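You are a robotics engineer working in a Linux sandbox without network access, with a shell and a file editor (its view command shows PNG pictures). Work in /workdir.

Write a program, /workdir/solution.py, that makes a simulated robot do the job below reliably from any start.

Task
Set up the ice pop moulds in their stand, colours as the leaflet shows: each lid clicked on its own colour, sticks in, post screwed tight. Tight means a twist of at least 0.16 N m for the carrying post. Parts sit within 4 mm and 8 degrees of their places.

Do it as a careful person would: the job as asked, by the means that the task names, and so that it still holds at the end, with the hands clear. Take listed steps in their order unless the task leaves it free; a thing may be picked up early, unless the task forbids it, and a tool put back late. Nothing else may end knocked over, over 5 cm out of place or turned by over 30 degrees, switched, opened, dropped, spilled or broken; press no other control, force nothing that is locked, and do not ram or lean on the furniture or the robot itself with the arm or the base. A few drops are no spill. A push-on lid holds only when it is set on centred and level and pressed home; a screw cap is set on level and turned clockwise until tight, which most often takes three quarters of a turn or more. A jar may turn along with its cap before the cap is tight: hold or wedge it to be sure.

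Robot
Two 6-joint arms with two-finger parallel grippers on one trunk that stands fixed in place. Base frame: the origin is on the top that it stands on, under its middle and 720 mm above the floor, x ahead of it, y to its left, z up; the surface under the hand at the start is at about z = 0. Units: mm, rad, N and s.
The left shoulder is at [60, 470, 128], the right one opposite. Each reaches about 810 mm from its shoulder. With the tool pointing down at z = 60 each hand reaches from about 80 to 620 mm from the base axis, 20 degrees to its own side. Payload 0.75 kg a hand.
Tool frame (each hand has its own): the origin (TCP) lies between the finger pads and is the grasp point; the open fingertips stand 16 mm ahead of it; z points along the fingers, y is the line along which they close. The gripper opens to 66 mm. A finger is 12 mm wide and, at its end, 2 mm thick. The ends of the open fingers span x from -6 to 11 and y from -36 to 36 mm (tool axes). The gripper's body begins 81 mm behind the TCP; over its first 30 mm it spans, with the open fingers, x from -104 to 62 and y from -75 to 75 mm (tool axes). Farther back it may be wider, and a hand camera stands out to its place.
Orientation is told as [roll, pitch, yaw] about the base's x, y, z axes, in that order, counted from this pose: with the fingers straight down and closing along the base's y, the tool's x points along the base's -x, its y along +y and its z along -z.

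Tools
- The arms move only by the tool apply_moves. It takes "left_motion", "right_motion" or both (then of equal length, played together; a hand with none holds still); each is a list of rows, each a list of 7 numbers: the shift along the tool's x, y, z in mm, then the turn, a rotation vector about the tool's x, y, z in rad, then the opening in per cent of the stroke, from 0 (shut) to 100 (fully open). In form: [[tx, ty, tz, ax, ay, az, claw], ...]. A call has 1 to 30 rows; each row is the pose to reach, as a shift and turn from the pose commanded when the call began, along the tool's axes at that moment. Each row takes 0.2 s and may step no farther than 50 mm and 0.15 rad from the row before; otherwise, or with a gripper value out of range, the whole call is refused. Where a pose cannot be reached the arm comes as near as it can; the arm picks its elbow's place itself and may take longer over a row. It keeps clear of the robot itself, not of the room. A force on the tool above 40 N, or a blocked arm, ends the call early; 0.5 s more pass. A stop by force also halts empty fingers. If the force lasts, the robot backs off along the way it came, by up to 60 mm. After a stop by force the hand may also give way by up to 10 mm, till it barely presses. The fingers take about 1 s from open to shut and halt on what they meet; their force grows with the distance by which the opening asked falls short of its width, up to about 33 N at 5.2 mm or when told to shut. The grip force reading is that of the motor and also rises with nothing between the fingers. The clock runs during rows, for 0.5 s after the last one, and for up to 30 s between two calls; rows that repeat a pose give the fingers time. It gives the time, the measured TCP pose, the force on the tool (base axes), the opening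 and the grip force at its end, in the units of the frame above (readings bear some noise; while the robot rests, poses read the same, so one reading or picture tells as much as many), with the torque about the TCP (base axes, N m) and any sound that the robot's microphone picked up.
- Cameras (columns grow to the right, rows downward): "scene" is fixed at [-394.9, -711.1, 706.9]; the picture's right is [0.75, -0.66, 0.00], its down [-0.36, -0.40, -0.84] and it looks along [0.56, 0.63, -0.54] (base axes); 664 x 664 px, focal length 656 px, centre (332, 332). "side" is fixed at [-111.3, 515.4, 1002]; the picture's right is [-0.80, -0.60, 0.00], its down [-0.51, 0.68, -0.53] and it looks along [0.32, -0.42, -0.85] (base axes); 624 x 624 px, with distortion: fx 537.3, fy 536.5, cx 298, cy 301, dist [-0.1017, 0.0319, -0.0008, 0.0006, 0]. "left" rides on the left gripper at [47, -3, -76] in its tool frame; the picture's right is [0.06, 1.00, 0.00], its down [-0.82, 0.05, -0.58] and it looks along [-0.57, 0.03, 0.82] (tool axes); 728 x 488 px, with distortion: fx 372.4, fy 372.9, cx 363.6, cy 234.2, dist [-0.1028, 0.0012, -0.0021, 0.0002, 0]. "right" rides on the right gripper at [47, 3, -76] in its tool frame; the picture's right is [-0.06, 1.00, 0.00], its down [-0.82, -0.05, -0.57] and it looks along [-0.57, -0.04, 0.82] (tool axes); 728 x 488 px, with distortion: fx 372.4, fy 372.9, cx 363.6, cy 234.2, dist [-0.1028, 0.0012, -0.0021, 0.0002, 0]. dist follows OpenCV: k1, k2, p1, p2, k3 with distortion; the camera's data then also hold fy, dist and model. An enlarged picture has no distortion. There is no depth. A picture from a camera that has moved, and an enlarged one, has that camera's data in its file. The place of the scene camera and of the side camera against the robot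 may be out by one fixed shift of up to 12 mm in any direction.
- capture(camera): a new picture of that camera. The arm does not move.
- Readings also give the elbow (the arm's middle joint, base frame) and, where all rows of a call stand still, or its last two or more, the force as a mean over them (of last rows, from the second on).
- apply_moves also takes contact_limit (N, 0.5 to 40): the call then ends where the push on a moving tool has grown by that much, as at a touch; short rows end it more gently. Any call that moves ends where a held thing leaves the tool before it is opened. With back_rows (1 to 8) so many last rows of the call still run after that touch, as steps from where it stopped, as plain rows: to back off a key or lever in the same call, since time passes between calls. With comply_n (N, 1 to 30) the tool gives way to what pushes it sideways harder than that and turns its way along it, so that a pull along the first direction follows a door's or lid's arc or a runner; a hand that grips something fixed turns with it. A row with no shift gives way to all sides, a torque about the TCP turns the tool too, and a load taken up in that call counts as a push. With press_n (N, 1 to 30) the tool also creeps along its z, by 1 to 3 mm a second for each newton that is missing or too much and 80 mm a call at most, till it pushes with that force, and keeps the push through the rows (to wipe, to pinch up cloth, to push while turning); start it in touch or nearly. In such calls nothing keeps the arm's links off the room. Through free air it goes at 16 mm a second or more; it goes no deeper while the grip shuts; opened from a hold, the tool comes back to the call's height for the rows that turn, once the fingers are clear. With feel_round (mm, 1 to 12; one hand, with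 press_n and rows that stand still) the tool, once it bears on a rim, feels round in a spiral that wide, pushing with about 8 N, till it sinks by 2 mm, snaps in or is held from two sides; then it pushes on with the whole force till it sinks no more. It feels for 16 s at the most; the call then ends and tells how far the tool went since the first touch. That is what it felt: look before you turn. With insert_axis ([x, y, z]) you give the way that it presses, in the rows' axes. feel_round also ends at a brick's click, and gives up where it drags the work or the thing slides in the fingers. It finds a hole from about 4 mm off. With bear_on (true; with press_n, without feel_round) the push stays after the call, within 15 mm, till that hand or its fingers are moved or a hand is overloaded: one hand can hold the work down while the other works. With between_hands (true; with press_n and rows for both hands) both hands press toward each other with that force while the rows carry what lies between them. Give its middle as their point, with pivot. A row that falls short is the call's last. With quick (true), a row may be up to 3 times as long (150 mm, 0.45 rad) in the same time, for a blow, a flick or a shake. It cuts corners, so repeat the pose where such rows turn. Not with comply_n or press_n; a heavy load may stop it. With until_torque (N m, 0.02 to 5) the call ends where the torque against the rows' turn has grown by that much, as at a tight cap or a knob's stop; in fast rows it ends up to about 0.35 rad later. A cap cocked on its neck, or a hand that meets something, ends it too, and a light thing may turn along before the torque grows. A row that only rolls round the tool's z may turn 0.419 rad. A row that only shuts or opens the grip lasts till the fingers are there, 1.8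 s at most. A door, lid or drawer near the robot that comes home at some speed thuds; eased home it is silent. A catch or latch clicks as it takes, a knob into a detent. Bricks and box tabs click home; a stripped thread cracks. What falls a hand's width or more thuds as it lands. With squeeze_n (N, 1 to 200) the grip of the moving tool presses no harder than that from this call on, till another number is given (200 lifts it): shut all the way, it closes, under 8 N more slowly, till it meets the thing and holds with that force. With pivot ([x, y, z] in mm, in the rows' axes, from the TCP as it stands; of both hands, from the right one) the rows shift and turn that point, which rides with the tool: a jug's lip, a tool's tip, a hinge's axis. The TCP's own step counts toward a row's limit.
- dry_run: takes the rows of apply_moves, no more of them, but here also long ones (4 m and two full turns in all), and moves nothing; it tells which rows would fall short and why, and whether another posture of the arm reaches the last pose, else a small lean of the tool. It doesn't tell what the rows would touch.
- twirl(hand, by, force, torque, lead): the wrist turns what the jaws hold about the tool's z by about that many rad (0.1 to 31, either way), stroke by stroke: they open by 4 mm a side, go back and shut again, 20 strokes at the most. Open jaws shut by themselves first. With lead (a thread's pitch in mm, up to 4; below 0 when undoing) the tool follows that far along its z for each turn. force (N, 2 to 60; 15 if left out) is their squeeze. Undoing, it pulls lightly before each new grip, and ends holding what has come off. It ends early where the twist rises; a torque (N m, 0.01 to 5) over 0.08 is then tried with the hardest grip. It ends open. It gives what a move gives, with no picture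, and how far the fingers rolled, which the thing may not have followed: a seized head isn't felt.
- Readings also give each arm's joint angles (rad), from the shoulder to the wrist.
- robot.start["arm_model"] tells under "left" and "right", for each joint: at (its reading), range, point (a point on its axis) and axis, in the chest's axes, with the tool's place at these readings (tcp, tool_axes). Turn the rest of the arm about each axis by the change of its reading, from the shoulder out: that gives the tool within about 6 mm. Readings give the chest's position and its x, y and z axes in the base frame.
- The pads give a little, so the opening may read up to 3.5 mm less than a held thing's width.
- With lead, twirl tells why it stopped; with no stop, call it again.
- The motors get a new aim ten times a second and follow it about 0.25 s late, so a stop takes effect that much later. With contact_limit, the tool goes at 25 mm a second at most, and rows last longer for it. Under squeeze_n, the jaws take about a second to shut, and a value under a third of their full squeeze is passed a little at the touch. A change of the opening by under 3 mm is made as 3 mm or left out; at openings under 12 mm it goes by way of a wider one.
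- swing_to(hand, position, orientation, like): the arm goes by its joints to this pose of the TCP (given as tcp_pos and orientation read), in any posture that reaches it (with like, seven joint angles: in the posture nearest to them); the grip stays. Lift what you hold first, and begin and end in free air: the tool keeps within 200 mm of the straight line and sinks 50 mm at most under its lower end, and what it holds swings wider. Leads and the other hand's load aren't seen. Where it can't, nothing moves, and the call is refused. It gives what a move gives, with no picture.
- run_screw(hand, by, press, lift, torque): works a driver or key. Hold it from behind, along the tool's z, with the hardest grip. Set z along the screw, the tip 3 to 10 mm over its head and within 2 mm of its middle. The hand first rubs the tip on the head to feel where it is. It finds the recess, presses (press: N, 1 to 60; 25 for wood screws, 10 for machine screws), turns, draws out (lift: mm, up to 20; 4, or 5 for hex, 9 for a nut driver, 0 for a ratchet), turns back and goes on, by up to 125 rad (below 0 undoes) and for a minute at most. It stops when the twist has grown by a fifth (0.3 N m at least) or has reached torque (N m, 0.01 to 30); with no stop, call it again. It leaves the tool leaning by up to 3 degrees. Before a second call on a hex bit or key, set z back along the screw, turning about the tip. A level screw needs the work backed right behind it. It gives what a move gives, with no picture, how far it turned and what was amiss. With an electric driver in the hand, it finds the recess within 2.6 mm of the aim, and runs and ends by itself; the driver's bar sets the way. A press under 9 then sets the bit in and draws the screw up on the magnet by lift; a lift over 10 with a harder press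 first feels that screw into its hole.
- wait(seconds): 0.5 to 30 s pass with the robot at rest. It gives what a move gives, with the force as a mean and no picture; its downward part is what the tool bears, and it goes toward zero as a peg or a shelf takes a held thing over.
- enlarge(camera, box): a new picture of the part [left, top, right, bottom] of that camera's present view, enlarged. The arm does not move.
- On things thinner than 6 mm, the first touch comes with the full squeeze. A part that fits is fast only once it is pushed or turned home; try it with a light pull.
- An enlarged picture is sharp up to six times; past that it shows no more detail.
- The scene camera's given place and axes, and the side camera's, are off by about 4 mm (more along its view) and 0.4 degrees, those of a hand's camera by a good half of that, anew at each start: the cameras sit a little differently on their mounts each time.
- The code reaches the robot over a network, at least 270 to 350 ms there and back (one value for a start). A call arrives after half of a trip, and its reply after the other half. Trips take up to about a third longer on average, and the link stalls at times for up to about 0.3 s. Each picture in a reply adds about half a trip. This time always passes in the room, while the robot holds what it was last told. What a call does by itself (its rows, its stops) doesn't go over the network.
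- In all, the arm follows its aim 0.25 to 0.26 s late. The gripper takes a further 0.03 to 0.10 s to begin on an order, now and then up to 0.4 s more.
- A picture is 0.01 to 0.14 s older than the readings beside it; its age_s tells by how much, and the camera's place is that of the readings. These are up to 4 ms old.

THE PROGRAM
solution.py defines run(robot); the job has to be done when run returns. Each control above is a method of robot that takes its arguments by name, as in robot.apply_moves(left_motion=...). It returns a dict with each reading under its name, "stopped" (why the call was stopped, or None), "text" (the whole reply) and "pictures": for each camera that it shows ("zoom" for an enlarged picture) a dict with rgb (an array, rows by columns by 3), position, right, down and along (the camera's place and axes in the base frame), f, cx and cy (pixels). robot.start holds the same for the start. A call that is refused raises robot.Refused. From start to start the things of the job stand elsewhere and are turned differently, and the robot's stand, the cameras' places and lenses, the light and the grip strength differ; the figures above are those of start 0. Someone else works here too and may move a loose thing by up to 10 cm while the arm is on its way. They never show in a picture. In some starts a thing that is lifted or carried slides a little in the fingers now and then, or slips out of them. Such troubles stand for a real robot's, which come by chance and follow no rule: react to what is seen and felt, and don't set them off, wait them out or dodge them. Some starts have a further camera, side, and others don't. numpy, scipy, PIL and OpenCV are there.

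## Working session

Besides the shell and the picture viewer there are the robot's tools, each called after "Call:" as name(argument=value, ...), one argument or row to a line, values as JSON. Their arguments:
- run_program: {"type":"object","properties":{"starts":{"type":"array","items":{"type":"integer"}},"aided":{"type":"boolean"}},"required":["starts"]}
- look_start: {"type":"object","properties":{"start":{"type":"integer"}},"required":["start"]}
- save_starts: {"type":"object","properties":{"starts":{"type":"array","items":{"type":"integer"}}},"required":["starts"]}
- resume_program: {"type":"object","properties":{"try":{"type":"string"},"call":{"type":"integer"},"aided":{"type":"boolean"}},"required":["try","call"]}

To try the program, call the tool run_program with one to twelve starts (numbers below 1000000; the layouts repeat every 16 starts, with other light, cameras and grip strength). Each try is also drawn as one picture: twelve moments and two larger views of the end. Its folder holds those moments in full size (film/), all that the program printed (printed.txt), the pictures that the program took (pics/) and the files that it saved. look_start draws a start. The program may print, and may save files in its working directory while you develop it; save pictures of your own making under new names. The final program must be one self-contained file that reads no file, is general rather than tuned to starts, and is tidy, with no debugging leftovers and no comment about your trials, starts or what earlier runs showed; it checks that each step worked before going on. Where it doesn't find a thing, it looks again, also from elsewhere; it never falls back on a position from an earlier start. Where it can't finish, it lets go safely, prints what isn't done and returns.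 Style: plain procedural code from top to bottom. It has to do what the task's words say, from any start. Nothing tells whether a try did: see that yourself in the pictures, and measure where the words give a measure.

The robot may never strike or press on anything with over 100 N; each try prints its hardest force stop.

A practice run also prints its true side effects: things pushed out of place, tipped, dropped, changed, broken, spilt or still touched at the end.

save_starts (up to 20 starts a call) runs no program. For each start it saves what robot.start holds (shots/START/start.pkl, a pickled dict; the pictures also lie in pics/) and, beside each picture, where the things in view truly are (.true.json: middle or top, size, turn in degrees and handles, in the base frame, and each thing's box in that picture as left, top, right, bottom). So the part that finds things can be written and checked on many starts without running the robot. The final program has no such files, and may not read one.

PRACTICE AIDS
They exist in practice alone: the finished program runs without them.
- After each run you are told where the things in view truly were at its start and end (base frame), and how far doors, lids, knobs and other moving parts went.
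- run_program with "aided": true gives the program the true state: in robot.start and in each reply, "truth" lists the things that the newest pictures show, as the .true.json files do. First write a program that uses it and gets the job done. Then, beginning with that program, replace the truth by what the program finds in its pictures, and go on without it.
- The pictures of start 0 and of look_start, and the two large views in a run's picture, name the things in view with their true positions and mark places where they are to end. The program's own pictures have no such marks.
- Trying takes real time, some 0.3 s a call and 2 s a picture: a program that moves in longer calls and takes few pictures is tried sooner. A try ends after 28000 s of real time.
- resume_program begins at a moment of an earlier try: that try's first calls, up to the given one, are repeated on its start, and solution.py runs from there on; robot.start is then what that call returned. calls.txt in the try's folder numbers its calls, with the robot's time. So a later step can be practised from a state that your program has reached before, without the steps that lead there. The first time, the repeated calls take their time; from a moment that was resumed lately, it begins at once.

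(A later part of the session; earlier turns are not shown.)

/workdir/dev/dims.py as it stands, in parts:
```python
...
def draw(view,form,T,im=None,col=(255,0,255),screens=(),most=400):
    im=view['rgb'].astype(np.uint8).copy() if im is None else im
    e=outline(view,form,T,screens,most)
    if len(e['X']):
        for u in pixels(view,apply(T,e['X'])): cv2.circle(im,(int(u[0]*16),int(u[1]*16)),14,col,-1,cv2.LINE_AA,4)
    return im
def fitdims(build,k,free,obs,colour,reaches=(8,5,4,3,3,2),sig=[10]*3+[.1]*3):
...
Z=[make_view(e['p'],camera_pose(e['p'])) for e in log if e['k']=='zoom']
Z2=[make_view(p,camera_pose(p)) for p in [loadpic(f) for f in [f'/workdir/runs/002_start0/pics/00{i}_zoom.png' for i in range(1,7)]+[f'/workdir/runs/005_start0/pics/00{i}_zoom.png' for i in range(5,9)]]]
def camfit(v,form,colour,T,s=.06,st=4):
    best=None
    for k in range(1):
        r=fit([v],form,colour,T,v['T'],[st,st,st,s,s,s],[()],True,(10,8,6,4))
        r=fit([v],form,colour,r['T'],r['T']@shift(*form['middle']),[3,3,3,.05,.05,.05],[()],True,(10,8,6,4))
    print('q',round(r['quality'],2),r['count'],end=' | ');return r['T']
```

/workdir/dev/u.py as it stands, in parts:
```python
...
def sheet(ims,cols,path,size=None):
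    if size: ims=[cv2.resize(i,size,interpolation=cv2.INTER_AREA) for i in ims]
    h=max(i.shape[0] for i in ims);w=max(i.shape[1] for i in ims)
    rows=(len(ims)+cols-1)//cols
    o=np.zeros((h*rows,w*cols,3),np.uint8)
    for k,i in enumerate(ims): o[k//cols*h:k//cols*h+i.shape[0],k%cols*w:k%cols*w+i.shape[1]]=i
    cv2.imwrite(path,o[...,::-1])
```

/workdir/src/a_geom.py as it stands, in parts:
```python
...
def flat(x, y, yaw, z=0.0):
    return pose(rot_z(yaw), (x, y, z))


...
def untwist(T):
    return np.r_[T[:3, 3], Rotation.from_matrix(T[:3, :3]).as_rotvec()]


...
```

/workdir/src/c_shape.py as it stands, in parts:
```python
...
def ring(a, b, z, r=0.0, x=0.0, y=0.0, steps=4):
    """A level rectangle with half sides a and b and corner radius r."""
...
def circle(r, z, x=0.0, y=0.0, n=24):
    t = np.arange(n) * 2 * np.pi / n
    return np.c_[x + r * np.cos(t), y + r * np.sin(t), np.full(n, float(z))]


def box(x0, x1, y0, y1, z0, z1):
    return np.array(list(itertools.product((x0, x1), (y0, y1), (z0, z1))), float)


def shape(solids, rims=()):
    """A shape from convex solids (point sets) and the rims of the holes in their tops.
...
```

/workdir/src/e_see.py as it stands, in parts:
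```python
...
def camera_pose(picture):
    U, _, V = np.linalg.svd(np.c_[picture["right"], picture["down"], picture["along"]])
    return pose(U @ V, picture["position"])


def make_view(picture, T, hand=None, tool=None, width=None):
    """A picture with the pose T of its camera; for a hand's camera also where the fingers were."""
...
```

```bash
cd /workdir; cat src/e_see.py
```

```text
# ---------------------------------------------------------------- pictures

HUES = dict(red=(-1, 15), orange=(28, 13), yellow=(52, 13), green=(122, 42), blue=(212, 26), purple=(274, 28))


def camera_pose(picture):
    U, _, V = np.linalg.svd(np.c_[picture["right"], picture["down"], picture["along"]])
    return pose(U @ V, picture["position"])


def make_view(picture, T, hand=None, tool=None, width=None):
    """A picture with the pose T of its camera; for a hand's camera also where the fingers were."""
    rgb = cv2.GaussianBlur(picture["rgb"].astype(np.float32), (0, 0), 0.8)
    r, g, b = rgb.transpose(2, 0, 1)
    lab = np.dstack([(r + g + b) / 3, r - g, (r + g) / 2 - b])
    return dict(T=T, rgb=rgb, lab=lab, maps={}, hand=hand, tool=tool, width=width,
                f=np.array([picture["f"], picture.get("fy", picture["f"])]),
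                c=np.array([picture["cx"], picture["cy"]]),
                dist=np.array(picture.get("dist", np.zeros(5)), float), size=np.array(rgb.shape[1::-1]))


def project(view, P):
    """Pixels of points that are given in the camera's frame."""
    z = np.maximum(P[..., 2], 1.0)
    x, y = P[..., 0] / z, P[..., 1] / z
    k1, k2, p1, p2, k3 = view["dist"]
    r2 = np.minimum(x * x + y * y, 2.5)
    k = 1 + r2 * (k1 + r2 * (k2 + r2 * k3))
    u = x * k + 2 * p1 * x * y + p2 * (r2 + 2 * x * x)
    v = y * k + 2 * p2 * x * y + p1 * (r2 + 2 * y * y)
    return np.stack([u, v], -1) * view["f"] + view["c"]


def pixels(view, P):
    return project(view, apply(inv(view["T"]), P))


def in_picture(view, P, border=4):
    P = apply(inv(view["T"]), P)
    u = project(view, P)
    return (P[..., 2] > 15) & (u > border).all(-1) & (u < view["size"] - 1 - border).all(-1)


def rays(view, u):
    K = np.array([[view["f"][0], 0, view["c"][0]], [0, view["f"][1], view["c"][1]], [0, 0, 1]])
    xy = cv2.undistortPoints(np.array(u, float).reshape(-1, 1, 2), K, view["dist"])[:, 0]
    return unit(np.c_[xy, np.ones(len(xy))]) @ view["T"][:3, :3].T


def at_height(view, u, z):
    d = rays(view, u)
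    return view["T"][:3, 3] + d * ((z - view["T"][2, 3]) / np.minimum(d[:, 2], -0.02))[:, None]


def lookup(image, u):
    u = np.ascontiguousarray(u, np.float32)
    return cv2.remap(image, u, None, cv2.INTER_LINEAR, borderMode=cv2.BORDER_CONSTANT)


def colour_map(view, colour):
    """How well each pixel has that colour, from 0 to 1."""
    if "hsv" not in view["maps"]:
        view["maps"]["hsv"] = cv2.cvtColor(view["rgb"], cv2.COLOR_RGB2HSV).transpose(2, 0, 1)
    if colour not in view["maps"]:
        h, s, v = view["maps"]["hsv"]
        if colour == "dark":
            m = np.clip((95 - v) / 30, 0, 1) * np.clip((22 - s * v) / 10, 0, 1)
        elif colour == "grey":
            m = np.clip((v - 60) / 25, 0, 1) * np.clip((0.35 - s) / 0.1, 0, 1)
        else:
            hue, width = HUES[colour]
            off = abs((h - hue + 180) % 360 - 180)
            least = 0.40 if colour == "red" else 0.24
            m = np.clip((width - off) / 4 + 0.5, 0, 1) * np.clip((s - least) / 0.12, 0, 1)
            m = m * np.clip((s * v - 10) / 10, 0, 1)
        view["maps"][colour] = m.astype(np.float32)
    return view["maps"][colour]


def edge_map(view, blur):
    """How the edges run at each pixel, as a normalised structure tensor."""
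    if "edges" not in view["maps"]:
        lab = cv2.GaussianBlur(view["lab"], (0, 0), 1.0)
        gx, gy = cv2.Sobel(lab, cv2.CV_32F, 1, 0) / 8, cv2.Sobel(lab, cv2.CV_32F, 0, 1) / 8
        A = np.dstack([(gx * gx).sum(2), (gx * gy).sum(2), (gy * gy).sum(2)])
        view["maps"]["edges"] = A / (A[..., :1] + A[..., 2:] + 7)
    key = ("edges", round(blur))
    if key not in view["maps"]:
        view["maps"][key] = cv2.GaussianBlur(view["maps"]["edges"], (0, 0), max(key[1], 0.5))
    return view["maps"][key]


def edge_strength(A, n):
    """The share of an edge that runs across the normal n, less that of other edges."""
    return A[..., 0] * (n[..., 0] ** 2 - 0.4) + 2 * A[..., 1] * n[..., 0] * n[..., 1] + A[..., 2] * (n[..., 1] ** 2 - 0.4)


def behind(planes, eye, P, margin):
    """Which of the points P a convex solid, grown by the margin, hides from the eye."""
    start = planes[:, :3] @ eye + planes[:, 3] - margin
    slope = (P - eye) @ planes[:, :3].T
    t = -start / np.where(abs(slope) < 1e-9, 1e-9, slope)
    enter = np.where(slope < 0, t, 0).max(1)
    leave = np.where(slope >= 0, t, 1).min(1)
    return enter < np.minimum(leave, 1)


def hidden(eye, P, screens):
    """Which points are hidden by any of the screens, each (shape, pose, margin)."""
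    out = np.zeros(len(P), bool)
    way = P - eye
    length = norm(way, axis=1)
    for form, T, margin in screens:
        to_middle = apply(T, form["middle"]) - eye
        along = np.clip(way @ to_middle / length, 0, length)
        near = ~out & (norm(way * (along / length)[:, None] - to_middle, axis=1) < form["radius"] + margin)
        if near.any():
            back = inv(T)
            for planes in form["planes"]:
                out[near] |= behind(planes, apply(back, eye), apply(back, P[near]), margin)
    return out


def outline(view, form, T, screens=(), most=260):
    """The visible edge points of a shape at the pose T, in the shape's own frame."""
    C = inv(view["T"]) @ T
    eye = inv(C)[:3, 3]
    ends, owner = form["ends"], form["owner"]
    facing = np.einsum("ijk,ik->ij", form["faces"], unit(eye - ends.mean(1)))
    rim = (facing[:, 0] > 0.15) & (form["sharp"] | (facing[:, 1] < 0.1))
    index = np.flatnonzero(np.where(owner < 0, rim, facing[:, 0] * facing[:, 1] <= 0))
    u = project(view, apply(C, ends[index]))
    lengths = np.minimum(norm(u[:, 1] - u[:, 0], axis=1), 900)
    step = max(3.0, lengths.sum() / most)
    reach = np.cumsum(lengths)
    at = np.arange(step / 2, reach[-1], step)
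    k = np.searchsorted(reach, at)
    t = ((reach[k] - at) / lengths[k])[:, None]
    index = index[k]
    X = ends[index, 0] * (1 - t) + ends[index, 1] * t
    across = unit(np.cross(ends[index, 1] - ends[index, 0], X - eye))
    across *= np.sign(((X - form["inner"][index]) * across).sum(1))[:, None]
    keep = in_picture(view, apply(T, X))
    solo = owner[index] >= 0
    for k, planes in enumerate(form["planes"]):
        other = owner[index] != k
        keep &= ~(other & behind(planes, eye, X + 0.3 * across, -0.1))
        solo &= ~(other & behind(planes, eye, X + 1.0 * across + unit(X - eye) * 400, 0))
    if keep.any():
        keep[keep] = ~hidden(view["T"][:3, 3], apply(T, X[keep]), screens)
    return dict(X=X[keep], across=across[keep], solo=solo[keep], index=index[keep], t=t[keep],
                along=unit(ends[index, 1] - ends[index, 0])[keep], whole=len(X))


def edge_pixels(view, C, edge):
    """Pixels and outward normals of edge points; C holds one or more poses in the camera's frame."""
    R, p = np.swapaxes(C[..., :3, :3], -1, -2), C[..., None, :3, 3]
    u = project(view, edge["X"] @ R + p)
    t = unit(project(view, (edge["X"] + 0.1 * edge["along"]) @ R + p) - u)
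    n = t[..., ::-1] * [1, -1]
    out = project(view, (edge["X"] + 0.1 * edge["across"]) @ R + p) - u
    return u, n * np.sign((n * out).sum(-1, keepdims=True))


def match_edges(view, C, edge, colour, reach):
    """For each edge point the likeliest edge in the picture, within reach pixels across it."""
    u, n = edge_pixels(view, C, edge)
    s = np.arange(-reach - 1.5, reach + 1.6, 0.5)
    grid = u[:, None] + s[None, :, None] * n[:, None]
    t = n[:, None, ::-1] * [1, -1]
    profile = sum(lookup(view["lab"], grid + k * t) for k in (-2, -1, 0, 1, 2)) / 5
    g = norm(profile[:, 4:] - profile[:, :-4], axis=2)
    s, grid = s[2:-2], grid[:, 2:-2]
    score = np.sqrt(np.minimum(g, 60)) * np.exp(-0.5 * (s / (reach + 0.5)) ** 2)
    score *= (g >= np.roll(g, 1, 1)) & (g >= np.roll(g, -1, 1)) & (g > 4)
    score *= (grid > 3).all(-1) & (grid < view["size"] - 4).all(-1)
    score[:, [0, -1]] = 0
    if colour:
        M = colour_map(view, colour)
        score *= lookup(M, grid - 2.5 * n[:, None]) > 0.4
        if colour in HUES:
            score *= np.where(edge["solo"][:, None], 1 - 0.8 * lookup(M, grid + 2.5 * n[:, None]), 1)
    best = score.argmax(1).clip(1, len(s) - 2)
    rows = np.arange(len(u))
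    a, b, c = g[rows, best - 1], g[rows, best], g[rows, best + 1]
    offset = s[best] + np.clip(0.25 * (a - c) / np.minimum(a - 2 * b + c, -1e-6), -0.3, 0.3)
    weight = np.minimum(b / 14, 1) * (score[rows, best] > 0)
    return u + offset[:, None] * n, n, weight


def twists(x):
    T = np.tile(np.eye(4), (len(x), 1, 1))
    T[:, :3, :3] = Rotation.from_rotvec(x[:, 3:]).as_matrix()
    T[:, :3, 3] = x[:, :3]
    return T


def search(views, form, colour, T, pivot, sigma, screens, start):
    """The twist about the pivot, within a few sigma, whose outline lies best on the pictures' edges."""
    rng = np.random.default_rng(0)
    rest = inv(pivot) @ T
    pool, spread = start[None], 1.2
    for level in range(4):
        x = pool[rng.integers(len(pool), size=700)] + rng.normal(size=(700, 6)) * sigma * spread
        x[:len(pool)] = pool
        poses = pivot @ twists(x) @ rest
        score, count = np.zeros(len(x)), 0
        for view, around in zip(views, screens):
            edge = outline(view, form, poses[0], around, 110)
            if len(edge["X"]) < 4:
                continue
            u, n = edge_pixels(view, inv(view["T"]) @ poses, edge)
            blur = np.clip(np.median(norm(u - u[0], axis=2)) * 0.16, 1, 6) if level == 0 else max(1, 3 - level)
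            score += edge_strength(lookup(edge_map(view, blur), u), n).sum(1) * (1 + blur / 3)
            if colour and colour != "grey":
                M = colour_map(view, colour)
                gap = 1.5 + 1.5 * blur
                score += (lookup(M, u - gap * n) - lookup(M, u + gap * n) * edge["solo"]).sum(1) * 0.6
            count += len(edge["X"])
        score = score / max(count, 1) - 0.002 * ((x / sigma) ** 2).sum(1)
        pool = x[np.argsort(-score)[:(14, 8, 4, 1)[level]]]
        spread *= 0.42
    return pool[0]


def fit(views, form, colour, T, pivot, sigma, screens, coarse=True, reaches=(6, 4, 3, 2, 2)):
    """Fit a shape's pose to the views, from the guess T.

    The pose may differ from the guess by a twist about the pivot with deviations sigma.
    It gives the pose, the share of the visible outline that was found, and how sure each part of the twist is.
    """
    sigma = np.array(sigma, float)
    rest = inv(pivot) @ T
    x = search(views, form, colour, T, pivot, sigma, screens, np.zeros(6)) if coarse else np.zeros(6)
    nudges = np.r_[np.zeros((1, 6)), np.diag([0.05] * 3 + [0.0005] * 3)]
    result = dict(T=T, quality=0.0, count=0, seen=0.0, info=np.zeros((6, 6)), x=x)
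    for reach in reaches:
        found, whole = [], 0
        for view, around in zip(views, screens):
            now = pivot @ twist(x) @ rest
            edge = outline(view, form, now, around)
            whole += edge["whole"]
            if len(edge["X"]) >= 4:
                found.append((view, edge["X"]) + match_edges(view, inv(view["T"]) @ now, edge, colour, reach))
        if not found:
            return result
        weight = np.concatenate([f[4] for f in found])
        for _ in range(3):
            poses = pivot @ twists(x + nudges) @ rest
            gaps = []
            for view, X, target, n, _ in found:
                C = inv(view["T"]) @ poses
                gaps.append(((project(view, X @ np.swapaxes(C[:, :3, :3], 1, 2) + C[:, None, :3, 3]) - target) * n).sum(2))
            gaps = np.hstack(gaps)
            J = (gaps[1:] - gaps[0]).T / nudges[1:].sum(1)
            w = weight / (1 + (gaps[0] / (0.35 * reach)) ** 2) * min(1, 40 / len(weight)) / 0.6 ** 2
            info = (J * w[:, None]).T @ J
            x = x - np.linalg.solve(info + np.diag(sigma ** -2), J.T @ (w * gaps[0]) + x / sigma ** 2)
        good = (weight > 0) & (abs(gaps[0]) < 1.3)
        result = dict(T=pivot @ twist(x) @ rest, quality=float(good.mean()), count=int(good.sum()),
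                      seen=len(good) / whole, info=info, x=x)
    return result
```

```bash
cd /workdir; cat dev/kin0.py dev/exphead.py dev/exp4.py dev/dims.py dev/d1.py dev/u.py
```

```text
import numpy as np, pickle, time
from scipy.spatial.transform import Rotation as Rot
R0=np.diag([-1.,1,-1])
RT=np.array([[0.,0,1],[0,1,0],[-1,0,0]])
SH={'left':np.array([60.,470,128]),'right':np.array([60.,-470,128])}
L1=np.hypot(300,59.55);A1=np.arctan2(59.55,300);L2=300.;L3=199.7
def rx(a): c,s=np.cos(a),np.sin(a); return np.array([[1,0,0],[0,c,-s],[0,s,c]])
def ry(a): c,s=np.cos(a),np.sin(a); return np.array([[c,0,s],[0,1,0],[-s,0,c]])
def rz(a): c,s=np.cos(a),np.sin(a); return np.array([[c,-s,0],[s,c,0],[0,0,1]])
def pose(R,p):
    T=np.eye(4);T[:3,:3]=R;T[:3,3]=p;return T
inv=np.linalg.inv
def rv(R): return Rot.from_matrix(R).as_rotvec()
def ex(v): return Rot.from_rotvec(v).as_matrix()
def rpy(o): return Rot.from_euler('xyz',o).as_matrix()@R0
def torpy(R): return Rot.from_matrix(R@R0).as_euler('xyz')
def fk(h,q):
    Ra=rz(q[0]);Rf=Ra@ry(q[1]+q[2]-np.pi/2)
    W=SH[h]+Ra@ry(q[1]+A1)@[0,0,L1]+Rf@[L2,0,0]
    R=Rf@rx(q[3])@ry(q[4])@rx(q[5])@RT
    return pose(R,W+L3*R[:,2])
def ik(h,T):
    w=T[:3,3]-L3*T[:3,2]-SH[h]
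    a=np.arctan2(w[1],w[0]);r=np.hypot(w[0],w[1]);d=np.hypot(r,w[2])
    if d>L1+L2-.5: return None
    up=np.arctan2(w[2],r)
    q2=np.pi/2-up-np.arccos((L1**2+d*d-L2**2)/(2*L1*d))-A1
    pf=-up+np.arccos((L2**2+d*d-L1**2)/(2*L2*d))
    M=(rz(a)@ry(pf)).T@T[:3,:3]@RT.T
    return np.array([a,q2,pf+np.pi/2-q2,np.arctan2(M[1,0],-M[2,0]),np.arccos(np.clip(M[0,0],-1,1)),np.arctan2(M[0,1],M[0,2])])
def jac(h,q):
    T=fk(h,q);J=np.zeros((6,6))
    for i in range(6):
        d=np.zeros(6);d[i]=1e-6;U=fk(h,q+d)
        J[:3,i]=(U[:3,3]-T[:3,3])/1e-6;J[3:,i]=rv(U[:3,:3]@T[:3,:3].T)/1e-6
    return J
def readT(r,h): return pose(rpy(r[h+'_orientation']),r[h+'_tcp_pos'])
def readq(r,h):
    q=np.array(r[h+'_joint angles'])[[0,1,3,4,5,6]]
    return q*([1]*6 if h=='right' else [-1,1,1,-1,1,-1])
def down(x,y,z,yaw=0,tilt=0,side=0): return pose(rz(yaw)@ry(tilt)@rx(side)@R0,[x,y,z])
def run(robot):
    log=[];cmd={}
    def swing(h,T):
        r=robot.swing_to(hand=h,position=list(T[:3,3]),orientation=list(torpy(T[:3,:3])))
        cmd[h]=T;log.append(dict(k='swing',h=h,cmd=T,r=r));return r
    def move(h,T,claw=100,step=30,hold=0):
        qa,qb=ik(h,cmd[h]),ik(h,T)
        n=int(max(1,np.ceil(np.linalg.norm(cmd[h][:3,3]-T[:3,3])/step),np.ceil(np.abs(qa-qb).sum()/.14)))
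        P=[fk(h,qa+(qb-qa)*i/n) for i in range(1,n+1)]
        while P:
            Ds=[inv(cmd[h])@U for U in P[:20]]
            rows=[list(D[:3,3])+list(rv(D[:3,:3]))+[claw] for D in Ds]
            r=robot.apply_moves(**{h+'_motion':rows});cmd[h]=P[:20][-1];P=P[20:]
            log.append(dict(k='move',h=h,cmd=cmd[h],r=r,rows=rows))
            if r['stopped']: print('STOP',r['stopped'])
        return r
    def cap(c):
        p=robot.capture(camera=c)['pictures'][c];log.append(dict(k='pic',h=c,p=p))
    def zoom(c,P,half,tag):
        p=robot.capture(camera=c)['pictures'][c]
        d=np.array(P,float)-p['position'];z=d@p['along'];u=p['f']*(d@p['right'])/z+p['cx'];v=p['f']*(d@p['down'])/z+p['cy'];w=p['f']*half/z
        H,W=p['rgb'].shape[:2]
        log.append(dict(k='pic',h=c,p=p,tag=tag))
        log.append(dict(k='zoom',h=c,tag=tag,p=robot.enlarge(camera=c,box=[max(0,u-w),max(0,v-w),min(W,u+w),min(H,v+w)])['pictures']['zoom']))
    def lookat(h,P,dist,yaw,tilt,side=0):
        T=down(0,0,0,yaw,tilt,side);d=T[:3,:3]@[-.35,0,.937]
        T[:3,3]=np.array(P)-d*dist-T[:3,:3]@[47,0,-76]
        q=ik(h,T)
        if q is None or q[4]>2.15 or abs(q[5])>3 or q[2]<.1: print('skip',P,yaw,tilt);return False
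        move(h,T);return True
    rng=np.random.default_rng(0)
    park={'left':down(330,520,260),'right':down(330,-520,260)}
    for h in park: swing(h,park[h])
def band(q):
    r=(L1*np.sin(q[1]+A1)+L2*np.cos(q[1]+q[2]-np.pi/2))
    sag=np.array([0,.07*r-7.5,5.5,0,0,0])/1000
    fr=np.array([2.4,.026*r+7.4,7.5,3.6,4,3.4])/1000
    return sag,fr
def run(robot):
    aim={};Q={};log=[];trim={h:np.zeros((2,6)) for h in SH}
    rng=np.random.default_rng(1)
    def note(r):
        for h in SH: Q[h]=ik(h,readT(r,h))
    def go(h,qt,hold,relax,learn=.4):
        q0=Q[h];n=int(max(1,np.ceil(np.linalg.norm(fk(h,q0)[:3,3]-fk(h,qt)[:3,3])/20),np.ceil(np.abs(q0-qt).sum()/.09)))
        d=np.sign(qt-q0)*(abs(qt-q0)>.0005);cs=[]
        for i in range(1,n+1):
            q=q0+(qt-q0)*i/n;sag,fr=band(q)
            cs.append(q-sag-trim[h][0]+d*(fr+trim[h][1]))
        cs+=[cs[-1]]*hold
        if relax: cs.append(qt-sag-trim[h][0])
        Ts=[fk(h,c) for c in cs];rows=[]
        for T in Ts: D=inv(aim[h])@T;rows.append(list(D[:3,3])+list(rv(D[:3,:3]))+[100])
        r=robot.apply_moves(**{h+'_motion':rows});aim[h]=Ts[-1];note(r)
        if r['stopped']: print(r['stopped'])
        e=Q[h]-qt;m=abs(Q[h]-q0)>.002
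        log.append(dict(h=h,q0=q0,qt=qt,q=Q[h],c=cs[n-1],hold=hold,relax=relax,trim=trim[h].copy(),f=r[h+'_ft_force']))
        trim[h][0]+=learn*.5*e*m*abs(d);trim[h][1]-=learn*.5*e*d*m
        return fk(h,Q[h])[:3,3]-fk(h,qt)[:3,3]
    for h,s in (('left',1),('right',-1)):
        T=down(330,s*520,260);note(robot.swing_to(hand=h,position=list(T[:3,3]),orientation=list(torpy(T[:3,:3]))));aim[h]=T
    for h,s in (('left',1),('right',-1)):
        go(h,ik(h,down(300,s*300,200)),1,1)
        for P in ([280,s*150,170],[280,s*30,170]):
          go(h,ik(h,down(*P)),1,1)
          for hold,relax in ((0,0),(2,1),(4,1)):
            E=[]
            for i in range(6):
                qt=ik(h,down(*(P+rng.uniform(-20,20,3)),rng.uniform(-.3,.3),rng.uniform(-.1,.1)))
                E.append([go(h,qt,hold,relax) for k in range(3)])
            print(h,P,hold,relax,np.round(np.sqrt((np.array(E)**2).mean(0)),1).tolist())
          print(np.round(trim[h]*1000,1).tolist())
        go(h,ik(h,down(300,s*300,200)),1,1);go(h,ik(h,down(330,s*520,260)),1,1)
    pickle.dump(log,open('log.pkl','wb'))
import sys,pickle
exec(''.join(open('/workdir/src/'+f).read() for f in('a_geom.py','c_shape.py','e_see.py')))
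sys.path.insert(0,'/workdir/dev');from u import sheet,loadpic
np.set_printoptions(precision=2,suppress=True,linewidth=160)
def draw(view,form,T,im=None,col=(255,0,255),screens=(),most=400):
    im=view['rgb'].astype(np.uint8).copy() if im is None else im
    e=outline(view,form,T,screens,most)
    if len(e['X']):
        for u in pixels(view,apply(T,e['X'])): cv2.circle(im,(int(u[0]*16),int(u[1]*16)),14,col,-1,cv2.LINE_AA,4)
    return im
def fitdims(build,k,free,obs,colour,reaches=(8,5,4,3,3,2),sig=[10]*3+[.1]*3):
    k=dict(k)
    for reach in reaches:
        form=build(k);data=[]
        for o in obs:
            v,T=o
            o[1]=T=fit([v],form,colour,T,T@shift(*form['middle']),sig,[()],False,(reach,))['T']
            e=outline(v,form,T,(),600);tg,n,w=match_edges(v,inv(v['T'])@T,e,colour,reach)
            dark=lookup(cv2.dilate(cv2.morphologyEx((colour_map(v,'dark')>.5).astype(np.uint8),cv2.MORPH_OPEN,np.ones((41,41))),np.ones((15,15))).astype(np.float32),tg[None])[0]
            data.append((v,T,e,tg,n,w*(dark<.1 if colour is not None else 1)))
        allp=lambda kk:np.vstack(list(build(kk,raw=True)[0])+[r for r,_ in build(kk,raw=True)[1]])
        V=allp(k);D=np.array([(allp({**k,f:k[f]+.01})-V)/.01 for f in free])
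        from scipy.spatial import cKDTree;tree=cKDTree(V)
        dX=[]
        for v,T,e,tg,n,w in data:
            a=tree.query(form['ends'][e['index'],0])[1];b=tree.query(form['ends'][e['index'],1])[1]
            dX.append(D[:,a]*(1-e['t'])+D[:,b]*e['t'])
        nf=len(free)
        def f(x):
            return np.concatenate([((pixels(v,apply(T@twist(x[nf+6*i:nf+6*i+6]),e['X']+np.tensordot(x[:nf],dX[i],1)))-tg)*n).sum(1)*w for i,(v,T,e,tg,n,w) in enumerate(data)]+[x[:nf]*.3])
        r=least_squares(f,np.zeros(nf+6*len(obs)),loss='cauchy',f_scale=reach/4,x_scale='jac',max_nfev=20)
        for i,o in enumerate(obs): o[1]=o[1]@twist(r.x[nf+6*i:nf+6*i+6])
        for i,n_ in enumerate(free): k[n_]+=r.x[i]
    print({a:round(float(b),2) for a,b in k.items()},'med',np.median(abs(r.fun[r.fun!=0])))
    return k
log=pickle.load(open('/workdir/runs/006_start0/log.pkl','rb'))
Z=[make_view(e['p'],camera_pose(e['p'])) for e in log if e['k']=='zoom']
Z2=[make_view(p,camera_pose(p)) for p in [loadpic(f) for f in [f'/workdir/runs/002_start0/pics/00{i}_zoom.png' for i in range(1,7)]+[f'/workdir/runs/005_start0/pics/00{i}_zoom.png' for i in range(5,9)]]]
def camfit(v,form,colour,T,s=.06,st=4):
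    best=None
    for k in range(1):
        r=fit([v],form,colour,T,v['T'],[st,st,st,s,s,s],[()],True,(10,8,6,4))
        r=fit([v],form,colour,r['T'],r['T']@shift(*form['middle']),[3,3,3,.05,.05,.05],[()],True,(10,8,6,4))
    print('q',round(r['quality'],2),r['count'],end=' | ');return r['T']
exec(open('/workdir/dev/dims.py').read())
def mould(k,raw=False):
    s=[np.vstack([ring(k['a0']-1,k['b0']-1,0,k['r0']-1),ring(k['a0'],k['b0'],1,k['r0']),ring(k['a1'],k['b1'],k['h'],k['r0'])]),
       np.vstack([ring(28,k['B'],k['h'],k['r']),ring(28,k['B'],88-k['c'],k['r']),ring(28-k['c'],k['B']-k['c'],88,k['r']-k['c'])])]
    r=[(ring(k['ia'],k['ib'],88,1,steps=2),True)]
    return (s,r) if raw else shape(s,r)
k=dict(a0=21,b0=10,r0=4,a1=25,b1=13,h=82,B=16,r=6,c=.5,ia=23,ib=11)
T=flat(398,266,np.radians(-159))
obs=[[v,camfit(v,mould(k),'red',T)] for v in Z[16:19]]
k=fitdims(mould,k,list(k),obs,'red')
ims=[draw(v,mould(k),T) for v,T in obs]
def lid(k,raw=False):
    s=[np.vstack([ring(28-k['d'],k['B']-k['d'],k['h'],k['r']-k['d']),ring(28,k['B'],k['h']+k['d'],k['r']),ring(28,k['B'],17-k['c2'],k['r']),ring(28-k['c'],k['B']-k['c'],17,k['r']-k['c'])]),
       np.vstack([ring(22,10,0,2),ring(22.5,10.5,k['h'],2)])]
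    r=[(ring(k['ia'],k['ib'],17,1,steps=2),True)]
    return (s,r) if raw else shape(s,r)
k=dict(h=7,B=16,r=6,c=1.5,c2=2,d=.3,ia=7.7,ib=3.4)
T=flat(459,-351,np.radians(-86))
obs=[[v,camfit(v,lid(k),'orange',T)] for v in Z[10:13]]+[[v,camfit(v,lid(k),'orange',T,.004,3)] for v in Z2[4:6]]
k=fitdims(lid,k,['h','B','r','c','c2','ia','ib'],obs,'orange')
ims+=[draw(v,lid(k),T) for v,T in obs[:3]]
sheet(ims,3,'/workdir/v/a.png',(600,400))
import json,cv2,numpy as np,pickle,glob
def loadpic(path):
    p=json.load(open(path[:-4]+'.json'))
    for k in ('position','right','down','along','dist'):
        if k in p: p[k]=np.array(p[k],float)
    p['rgb']=cv2.imread(path)[...,::-1].copy()
    return p
def ray(p,u,v):
    K=np.array([[p['f'],0,p['cx']],[0,p.get('fy',p['f']),p['cy']],[0,0,1]])
    x,y=cv2.undistortPoints(np.array([[[u,v]]],float),K,p.get('dist',np.zeros(5)))[0,0]
    d=p['right']*x+p['down']*y+p['along']
    return d/np.linalg.norm(d)
def onz(p,u,v,z):
    d=ray(p,u,v); return p['position']+d*(z-p['position'][2])/d[2]
def tri(obs):
    A=np.zeros((3,3));b=np.zeros(3)
    for p,u,v in obs:
        d=ray(p,u,v);M=np.eye(3)-np.outer(d,d);A+=M;b+=M@p['position']
    X=np.linalg.solve(A,b)
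    return X,[np.linalg.norm(np.cross(X-p['position'],ray(p,u,v))) for p,u,v in obs]
def sheet(ims,cols,path,size=None):
    if size: ims=[cv2.resize(i,size,interpolation=cv2.INTER_AREA) for i in ims]
    h=max(i.shape[0] for i in ims);w=max(i.shape[1] for i in ims)
    rows=(len(ims)+cols-1)//cols
    o=np.zeros((h*rows,w*cols,3),np.uint8)
    for k,i in enumerate(ims): o[k//cols*h:k//cols*h+i.shape[0],k%cols*w:k%cols*w+i.shape[1]]=i
    cv2.imwrite(path,o[...,::-1])
```

View /workdir/start0/pics/000_scene.png

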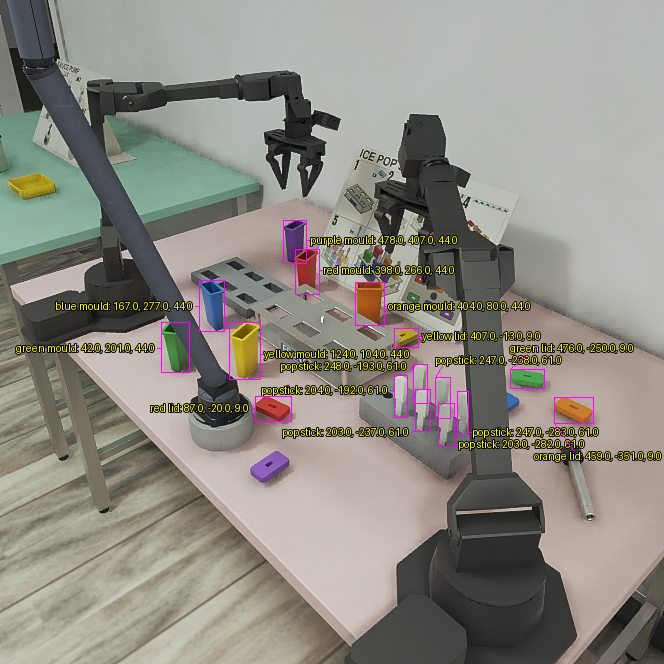

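```bash
cd /workdir; cat > dev/s1.py <<'E'
exec(open('/workdir/dev/dims.py').read())
U=lambda v:v['rgb'].astype(np.uint8)
sheet([U(Z[i]) for i in (4,6,8,10,11,12,13,14,15,19,20,21)],3,'/workdir/v/a.png',(600,400))
E
python dev/s1.py
```

```text
(no output)
```

View /workdir/v/a.png

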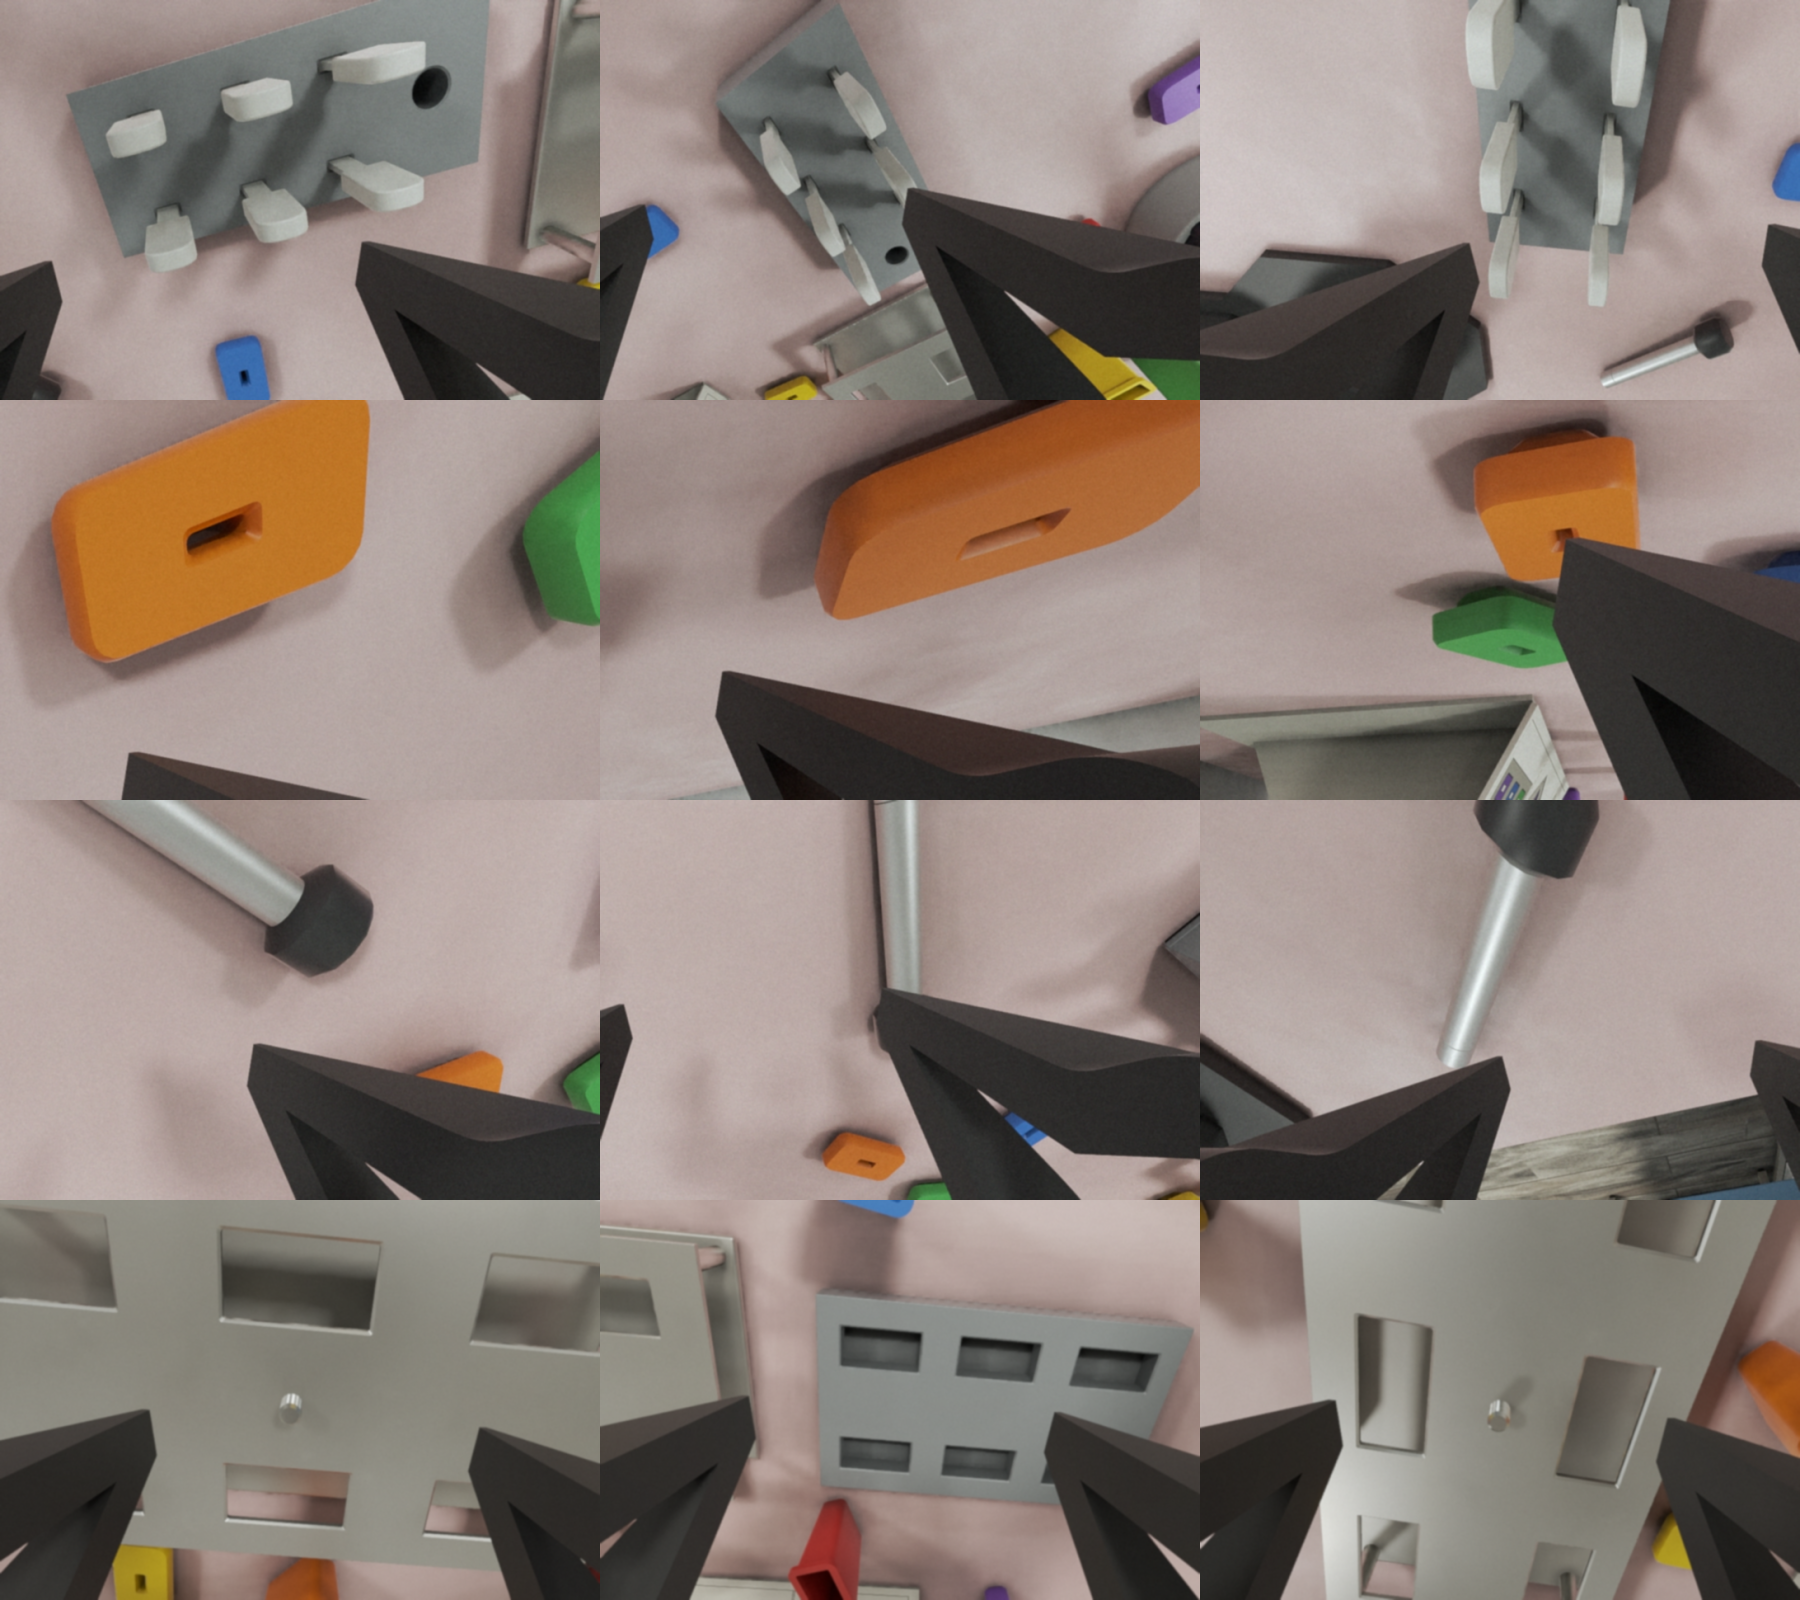

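```bash
cd /workdir; cat > dev/s1.py <<'E'
exec(open('/workdir/dev/dims.py').read())
U=lambda v:v['rgb'].astype(np.uint8)
print([v['size'] for v in Z2])
sheet([U(Z2[i]) for i in (6,7,8,9)],2,'/workdir/v/a.png')
E
python dev/s1.py; cat dev/t2.py | head -80; ls runs/005_start0/pics | head -30
```

```text
[array([664, 664]), array([664, 664]), array([624, 624]), array([624, 624]), array([624, 624]), array([664, 664]), array([664, 664]), array([624, 624]), array([664, 664]), array([624, 624])]
from fit0 import *
res=pickle.load(open('dev/res1.pkl','rb'))
d=pickle.load(open('shots/0/start.pkl','rb'));M=inv(readT(d,'left'))@camT(d['pictures']['left'])
print(M)
h='left'
def grav(q):
    T=fk(h,q);J=jac(h,q)
    r=np.linalg.norm(T[:2,3]-100*T[:2,2]-SH[h][:2])
    Jc=J[:3]+np.cross(J[3:].T,-110*T[:3,2]).T
    t=-Jc[2]*0.8
    t[1]+=-(-1)*(L1*np.sin(q[1]+A1)*1.2+150*np.cos(q[1]+q[2]-np.pi/2)*.7);t[2]+=150*np.cos(q[1]+q[2]-np.pi/2)*.7
    return t/400
for st in res:
    Q=np.array([ik(h,Cr@inv(M)) for Cr,C,e in res[st]]);sg=np.sign(np.diff(Q,axis=0));Q=Q[1:];Cs=[r[1] for r in res[st]][1:]
    G=np.array([grav(q) for q in Q])
    def f(x,use):
        S=pose(rz(x[3]),x[:3]+[279,76,62]);o=[]
        for q,s,g,C in zip(Q,sg,G,Cs):
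            qq=q+x[5:11]+use[0]*x[11:17]*s+use[1]*x[17:23]*g+use[2]*(x[29:35]*np.sin(q)+x[35:41]*np.cos(q))
            Tt=fk(h,qq);C=C.copy();C[:3,3]*=1+x[4];Tm=S@inv(C)@inv(M@twist(x[23:29]))
            o+=[np.r_[(Tm[:3,3]-Tt[:3,3]),np.degrees(rv(Tm[:3,:3]@Tt[:3,:3].T))*3]]
        return np.array(o)
    pri=np.r_[5,5,3,.03,.02,[.03]*18,[2]*3,[.005]*3,[.02]*12]
    for use in [(0,0,0),(1,0,0),(1,1,0),(1,1,1)]:
        r=least_squares(lambda x:np.r_[f(x,use).ravel(),x/pri*.5],np.zeros(41),x_scale=pri,loss='soft_l1');x=r.x
        e=f(x,use);print(st,use,'rms',e.std(0)/[1,1,1,3,3,3])
        if use==(1,1,0): print('  stand',x[:3],np.degrees(x[3]),'scale',x[4]*100,'\n  off',np.degrees(x[5:11]),'bl',np.degrees(x[11:17]),'\n  cmp',np.degrees(x[17:23]),'mount',x[23:26],np.degrees(x[26:29]))
000_left.json
000_left.png
000_right.json
000_right.png
000_scene.json
000_scene.png
000_side.json
000_side.png
003_scene.json
003_scene.png
004_side.json
004_side.png
005_zoom.json
005_zoom.png
006_zoom.json
006_zoom.png
007_zoom.json
007_zoom.png
008_zoom.json
008_zoom.png
012_left.json
012_left.png
015_left.json
015_left.png
019_left.json
019_left.png
022_left.json
022_left.png
024_left.json
024_left.png
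```

View /workdir/v/a.png

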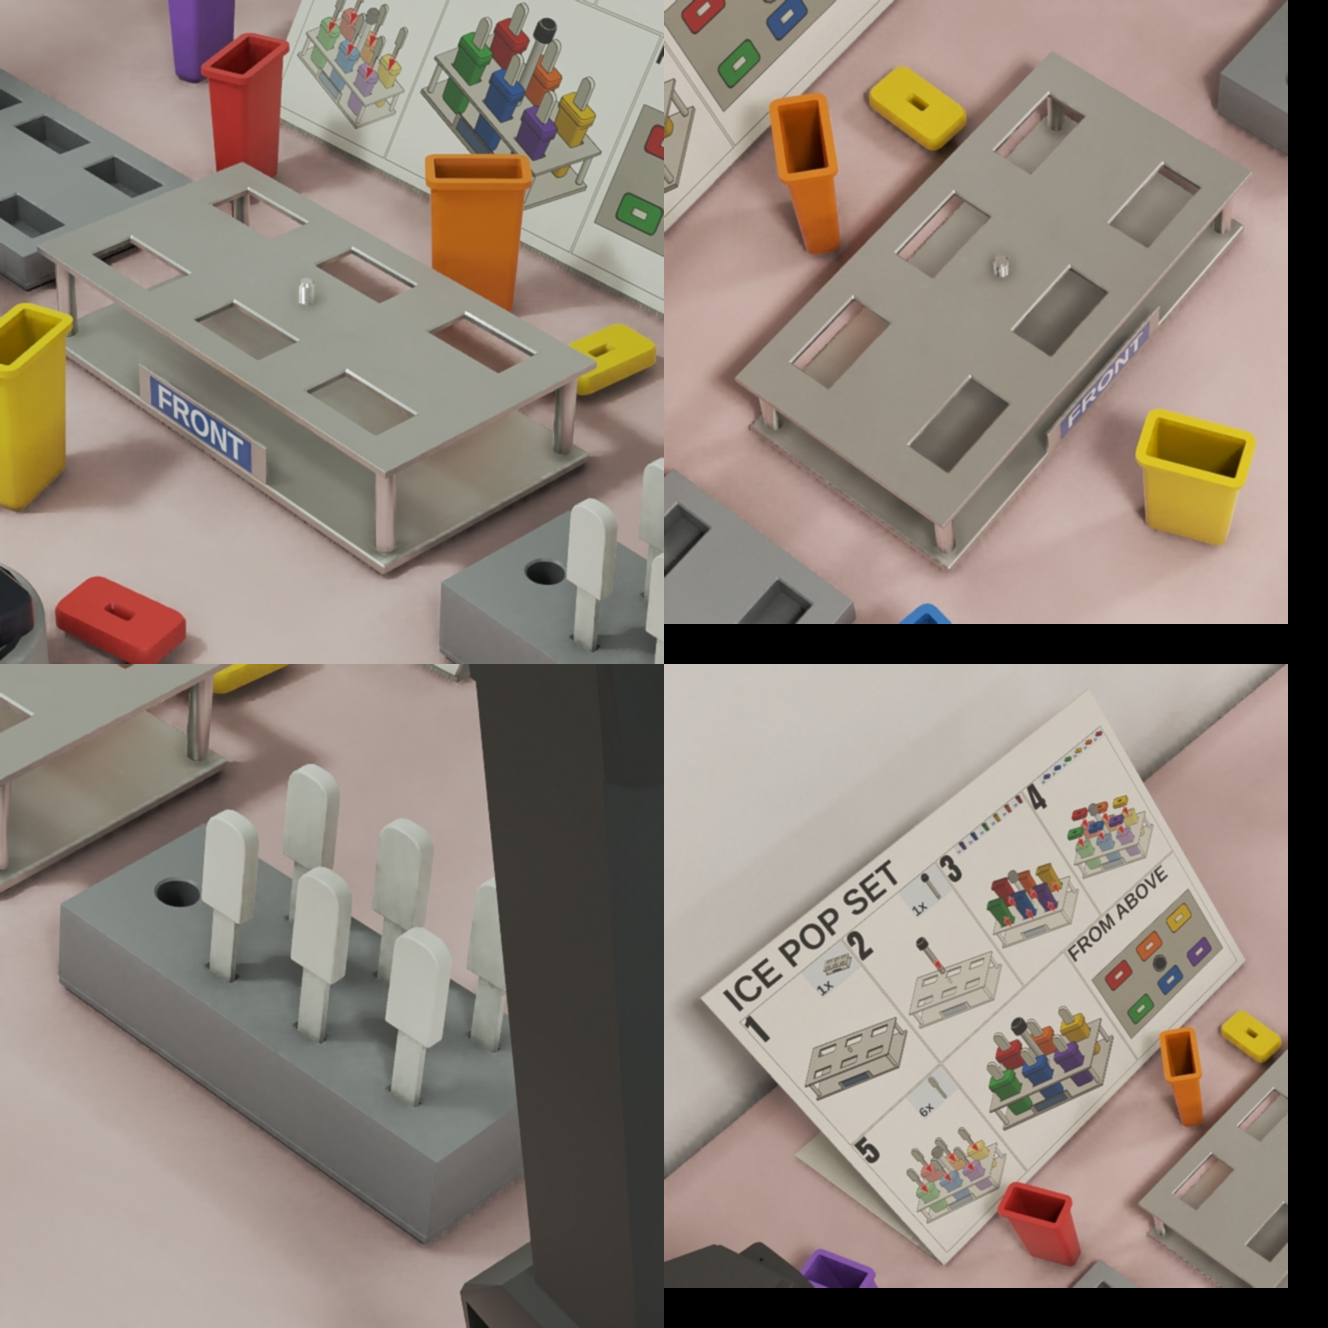

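```bash
cd /workdir; cat > dev/d2.py <<'E'
exec(open('/workdir/dev/dims.py').read())
import glob
def stand(k,raw=False):
    s=[box(-k['A'],k['A'],-k['B'],k['B'],k['H']-k['t'],k['H']),box(-k['A2'],k['A2'],-k['B2'],k['B2'],0,k['t2'])]
    s+=[np.vstack([circle(k['lr'],z,i*k['lx'],j*k['ly'],12) for z in (k['t2'],k['H']-k['t'])]) for i in(-1,1) for j in (-1,1)]
    s+=[np.vstack([circle(k['sr'],k['H'],n=12),circle(k['sr'],k['H']+k['sh']-1,n=12),circle(k['sr']-1,k['H']+k['sh'],n=12)])]
    s+=[box(-k['fa'],k['fa'],k['fy'],k['fy']+1,k['f0'],k['f1'])]
    r=[(ring(k['a'],k['b'],k['H'],0,i*k['px'],j*k['py']),False) for i in(-1,0,1) for j in(-1,1)]
    return (s,r) if raw else shape(s,r)
k=dict(A=135,B=70,H=61,t=3,A2=135,B2=70,t2=4,lr=5,lx=125,ly=60,sr=4,sh=11,a=25,b=13.7,px=84.5,py=40.5,fa=46,fy=70,f0=5,f1=30)
T=flat(280,72,np.pi/2)
V=[Z2[1],Z2[3],Z2[6],Z2[7],Z[19],Z[21]]+[make_view(p,camera_pose(p)) for p in map(loadpic,sorted(glob.glob('runs/005_start0/pics/*left.png'))[1::3])]
obs=[[v,camfit(v,stand(k),None,T,.004 if i<4 else .04)] for i,v in enumerate(V)]
k=fitdims(stand,k,[n for n in k if n not in('px',)],obs,None,(8,6,5,4,3,3,2))
for v,T in obs[:4]: print(T[:3,3],np.degrees(untwist(T)[3:]))
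sheet([draw(v,stand(k),T,most=900) for v,T in obs[2:6]],2,'v/a.png')
pickle.dump(k,open('dev/stand.pkl','wb'))
E
time python dev/d2.py
```

```text
q 0.62 127 | q 0.72 143 | q 0.56 114 | q 0.72 143 | q 0.56 40 | q 0.81 51 | q 0.76 78 | q 0.71 98 | q 0.69 84 | q 0.86 108 | q 0.85 96 | q 0.81 94 | q 0.85 87 | q 0.83 95 | q 0.75 79 | q 0.72 82 | {'A': 134.97, 'B': 70.15, 'H': 53.66, 't': -0.7, 'A2': 134.14, 'B2': 69.23, 't2': -0.18, 'lr': 4.78, 'lx': 124.44, 'ly': 59.35, 'sr': 3.9, 'sh': 12.19, 'a': 25.01, 'b': 12.96, 'px': 84.5, 'py': 39.76, 'fa': 49.05, 'fy': 68.05, 'f0': 1.73, 'f1': 20.49} med 0.21465859666331744
[276.25  70.35  17.65] [ 0.24  0.09 89.88]
[280.    74.72   5.4 ] [-0.38 -0.24 89.93]
[276.39  70.41  17.53] [ 0.3   0.15 89.88]
[280.34  74.22   4.48] [-0.49 -0.13 89.88]
real	1m7.289s
user	1m25.885s
sys	0m1.522s
```

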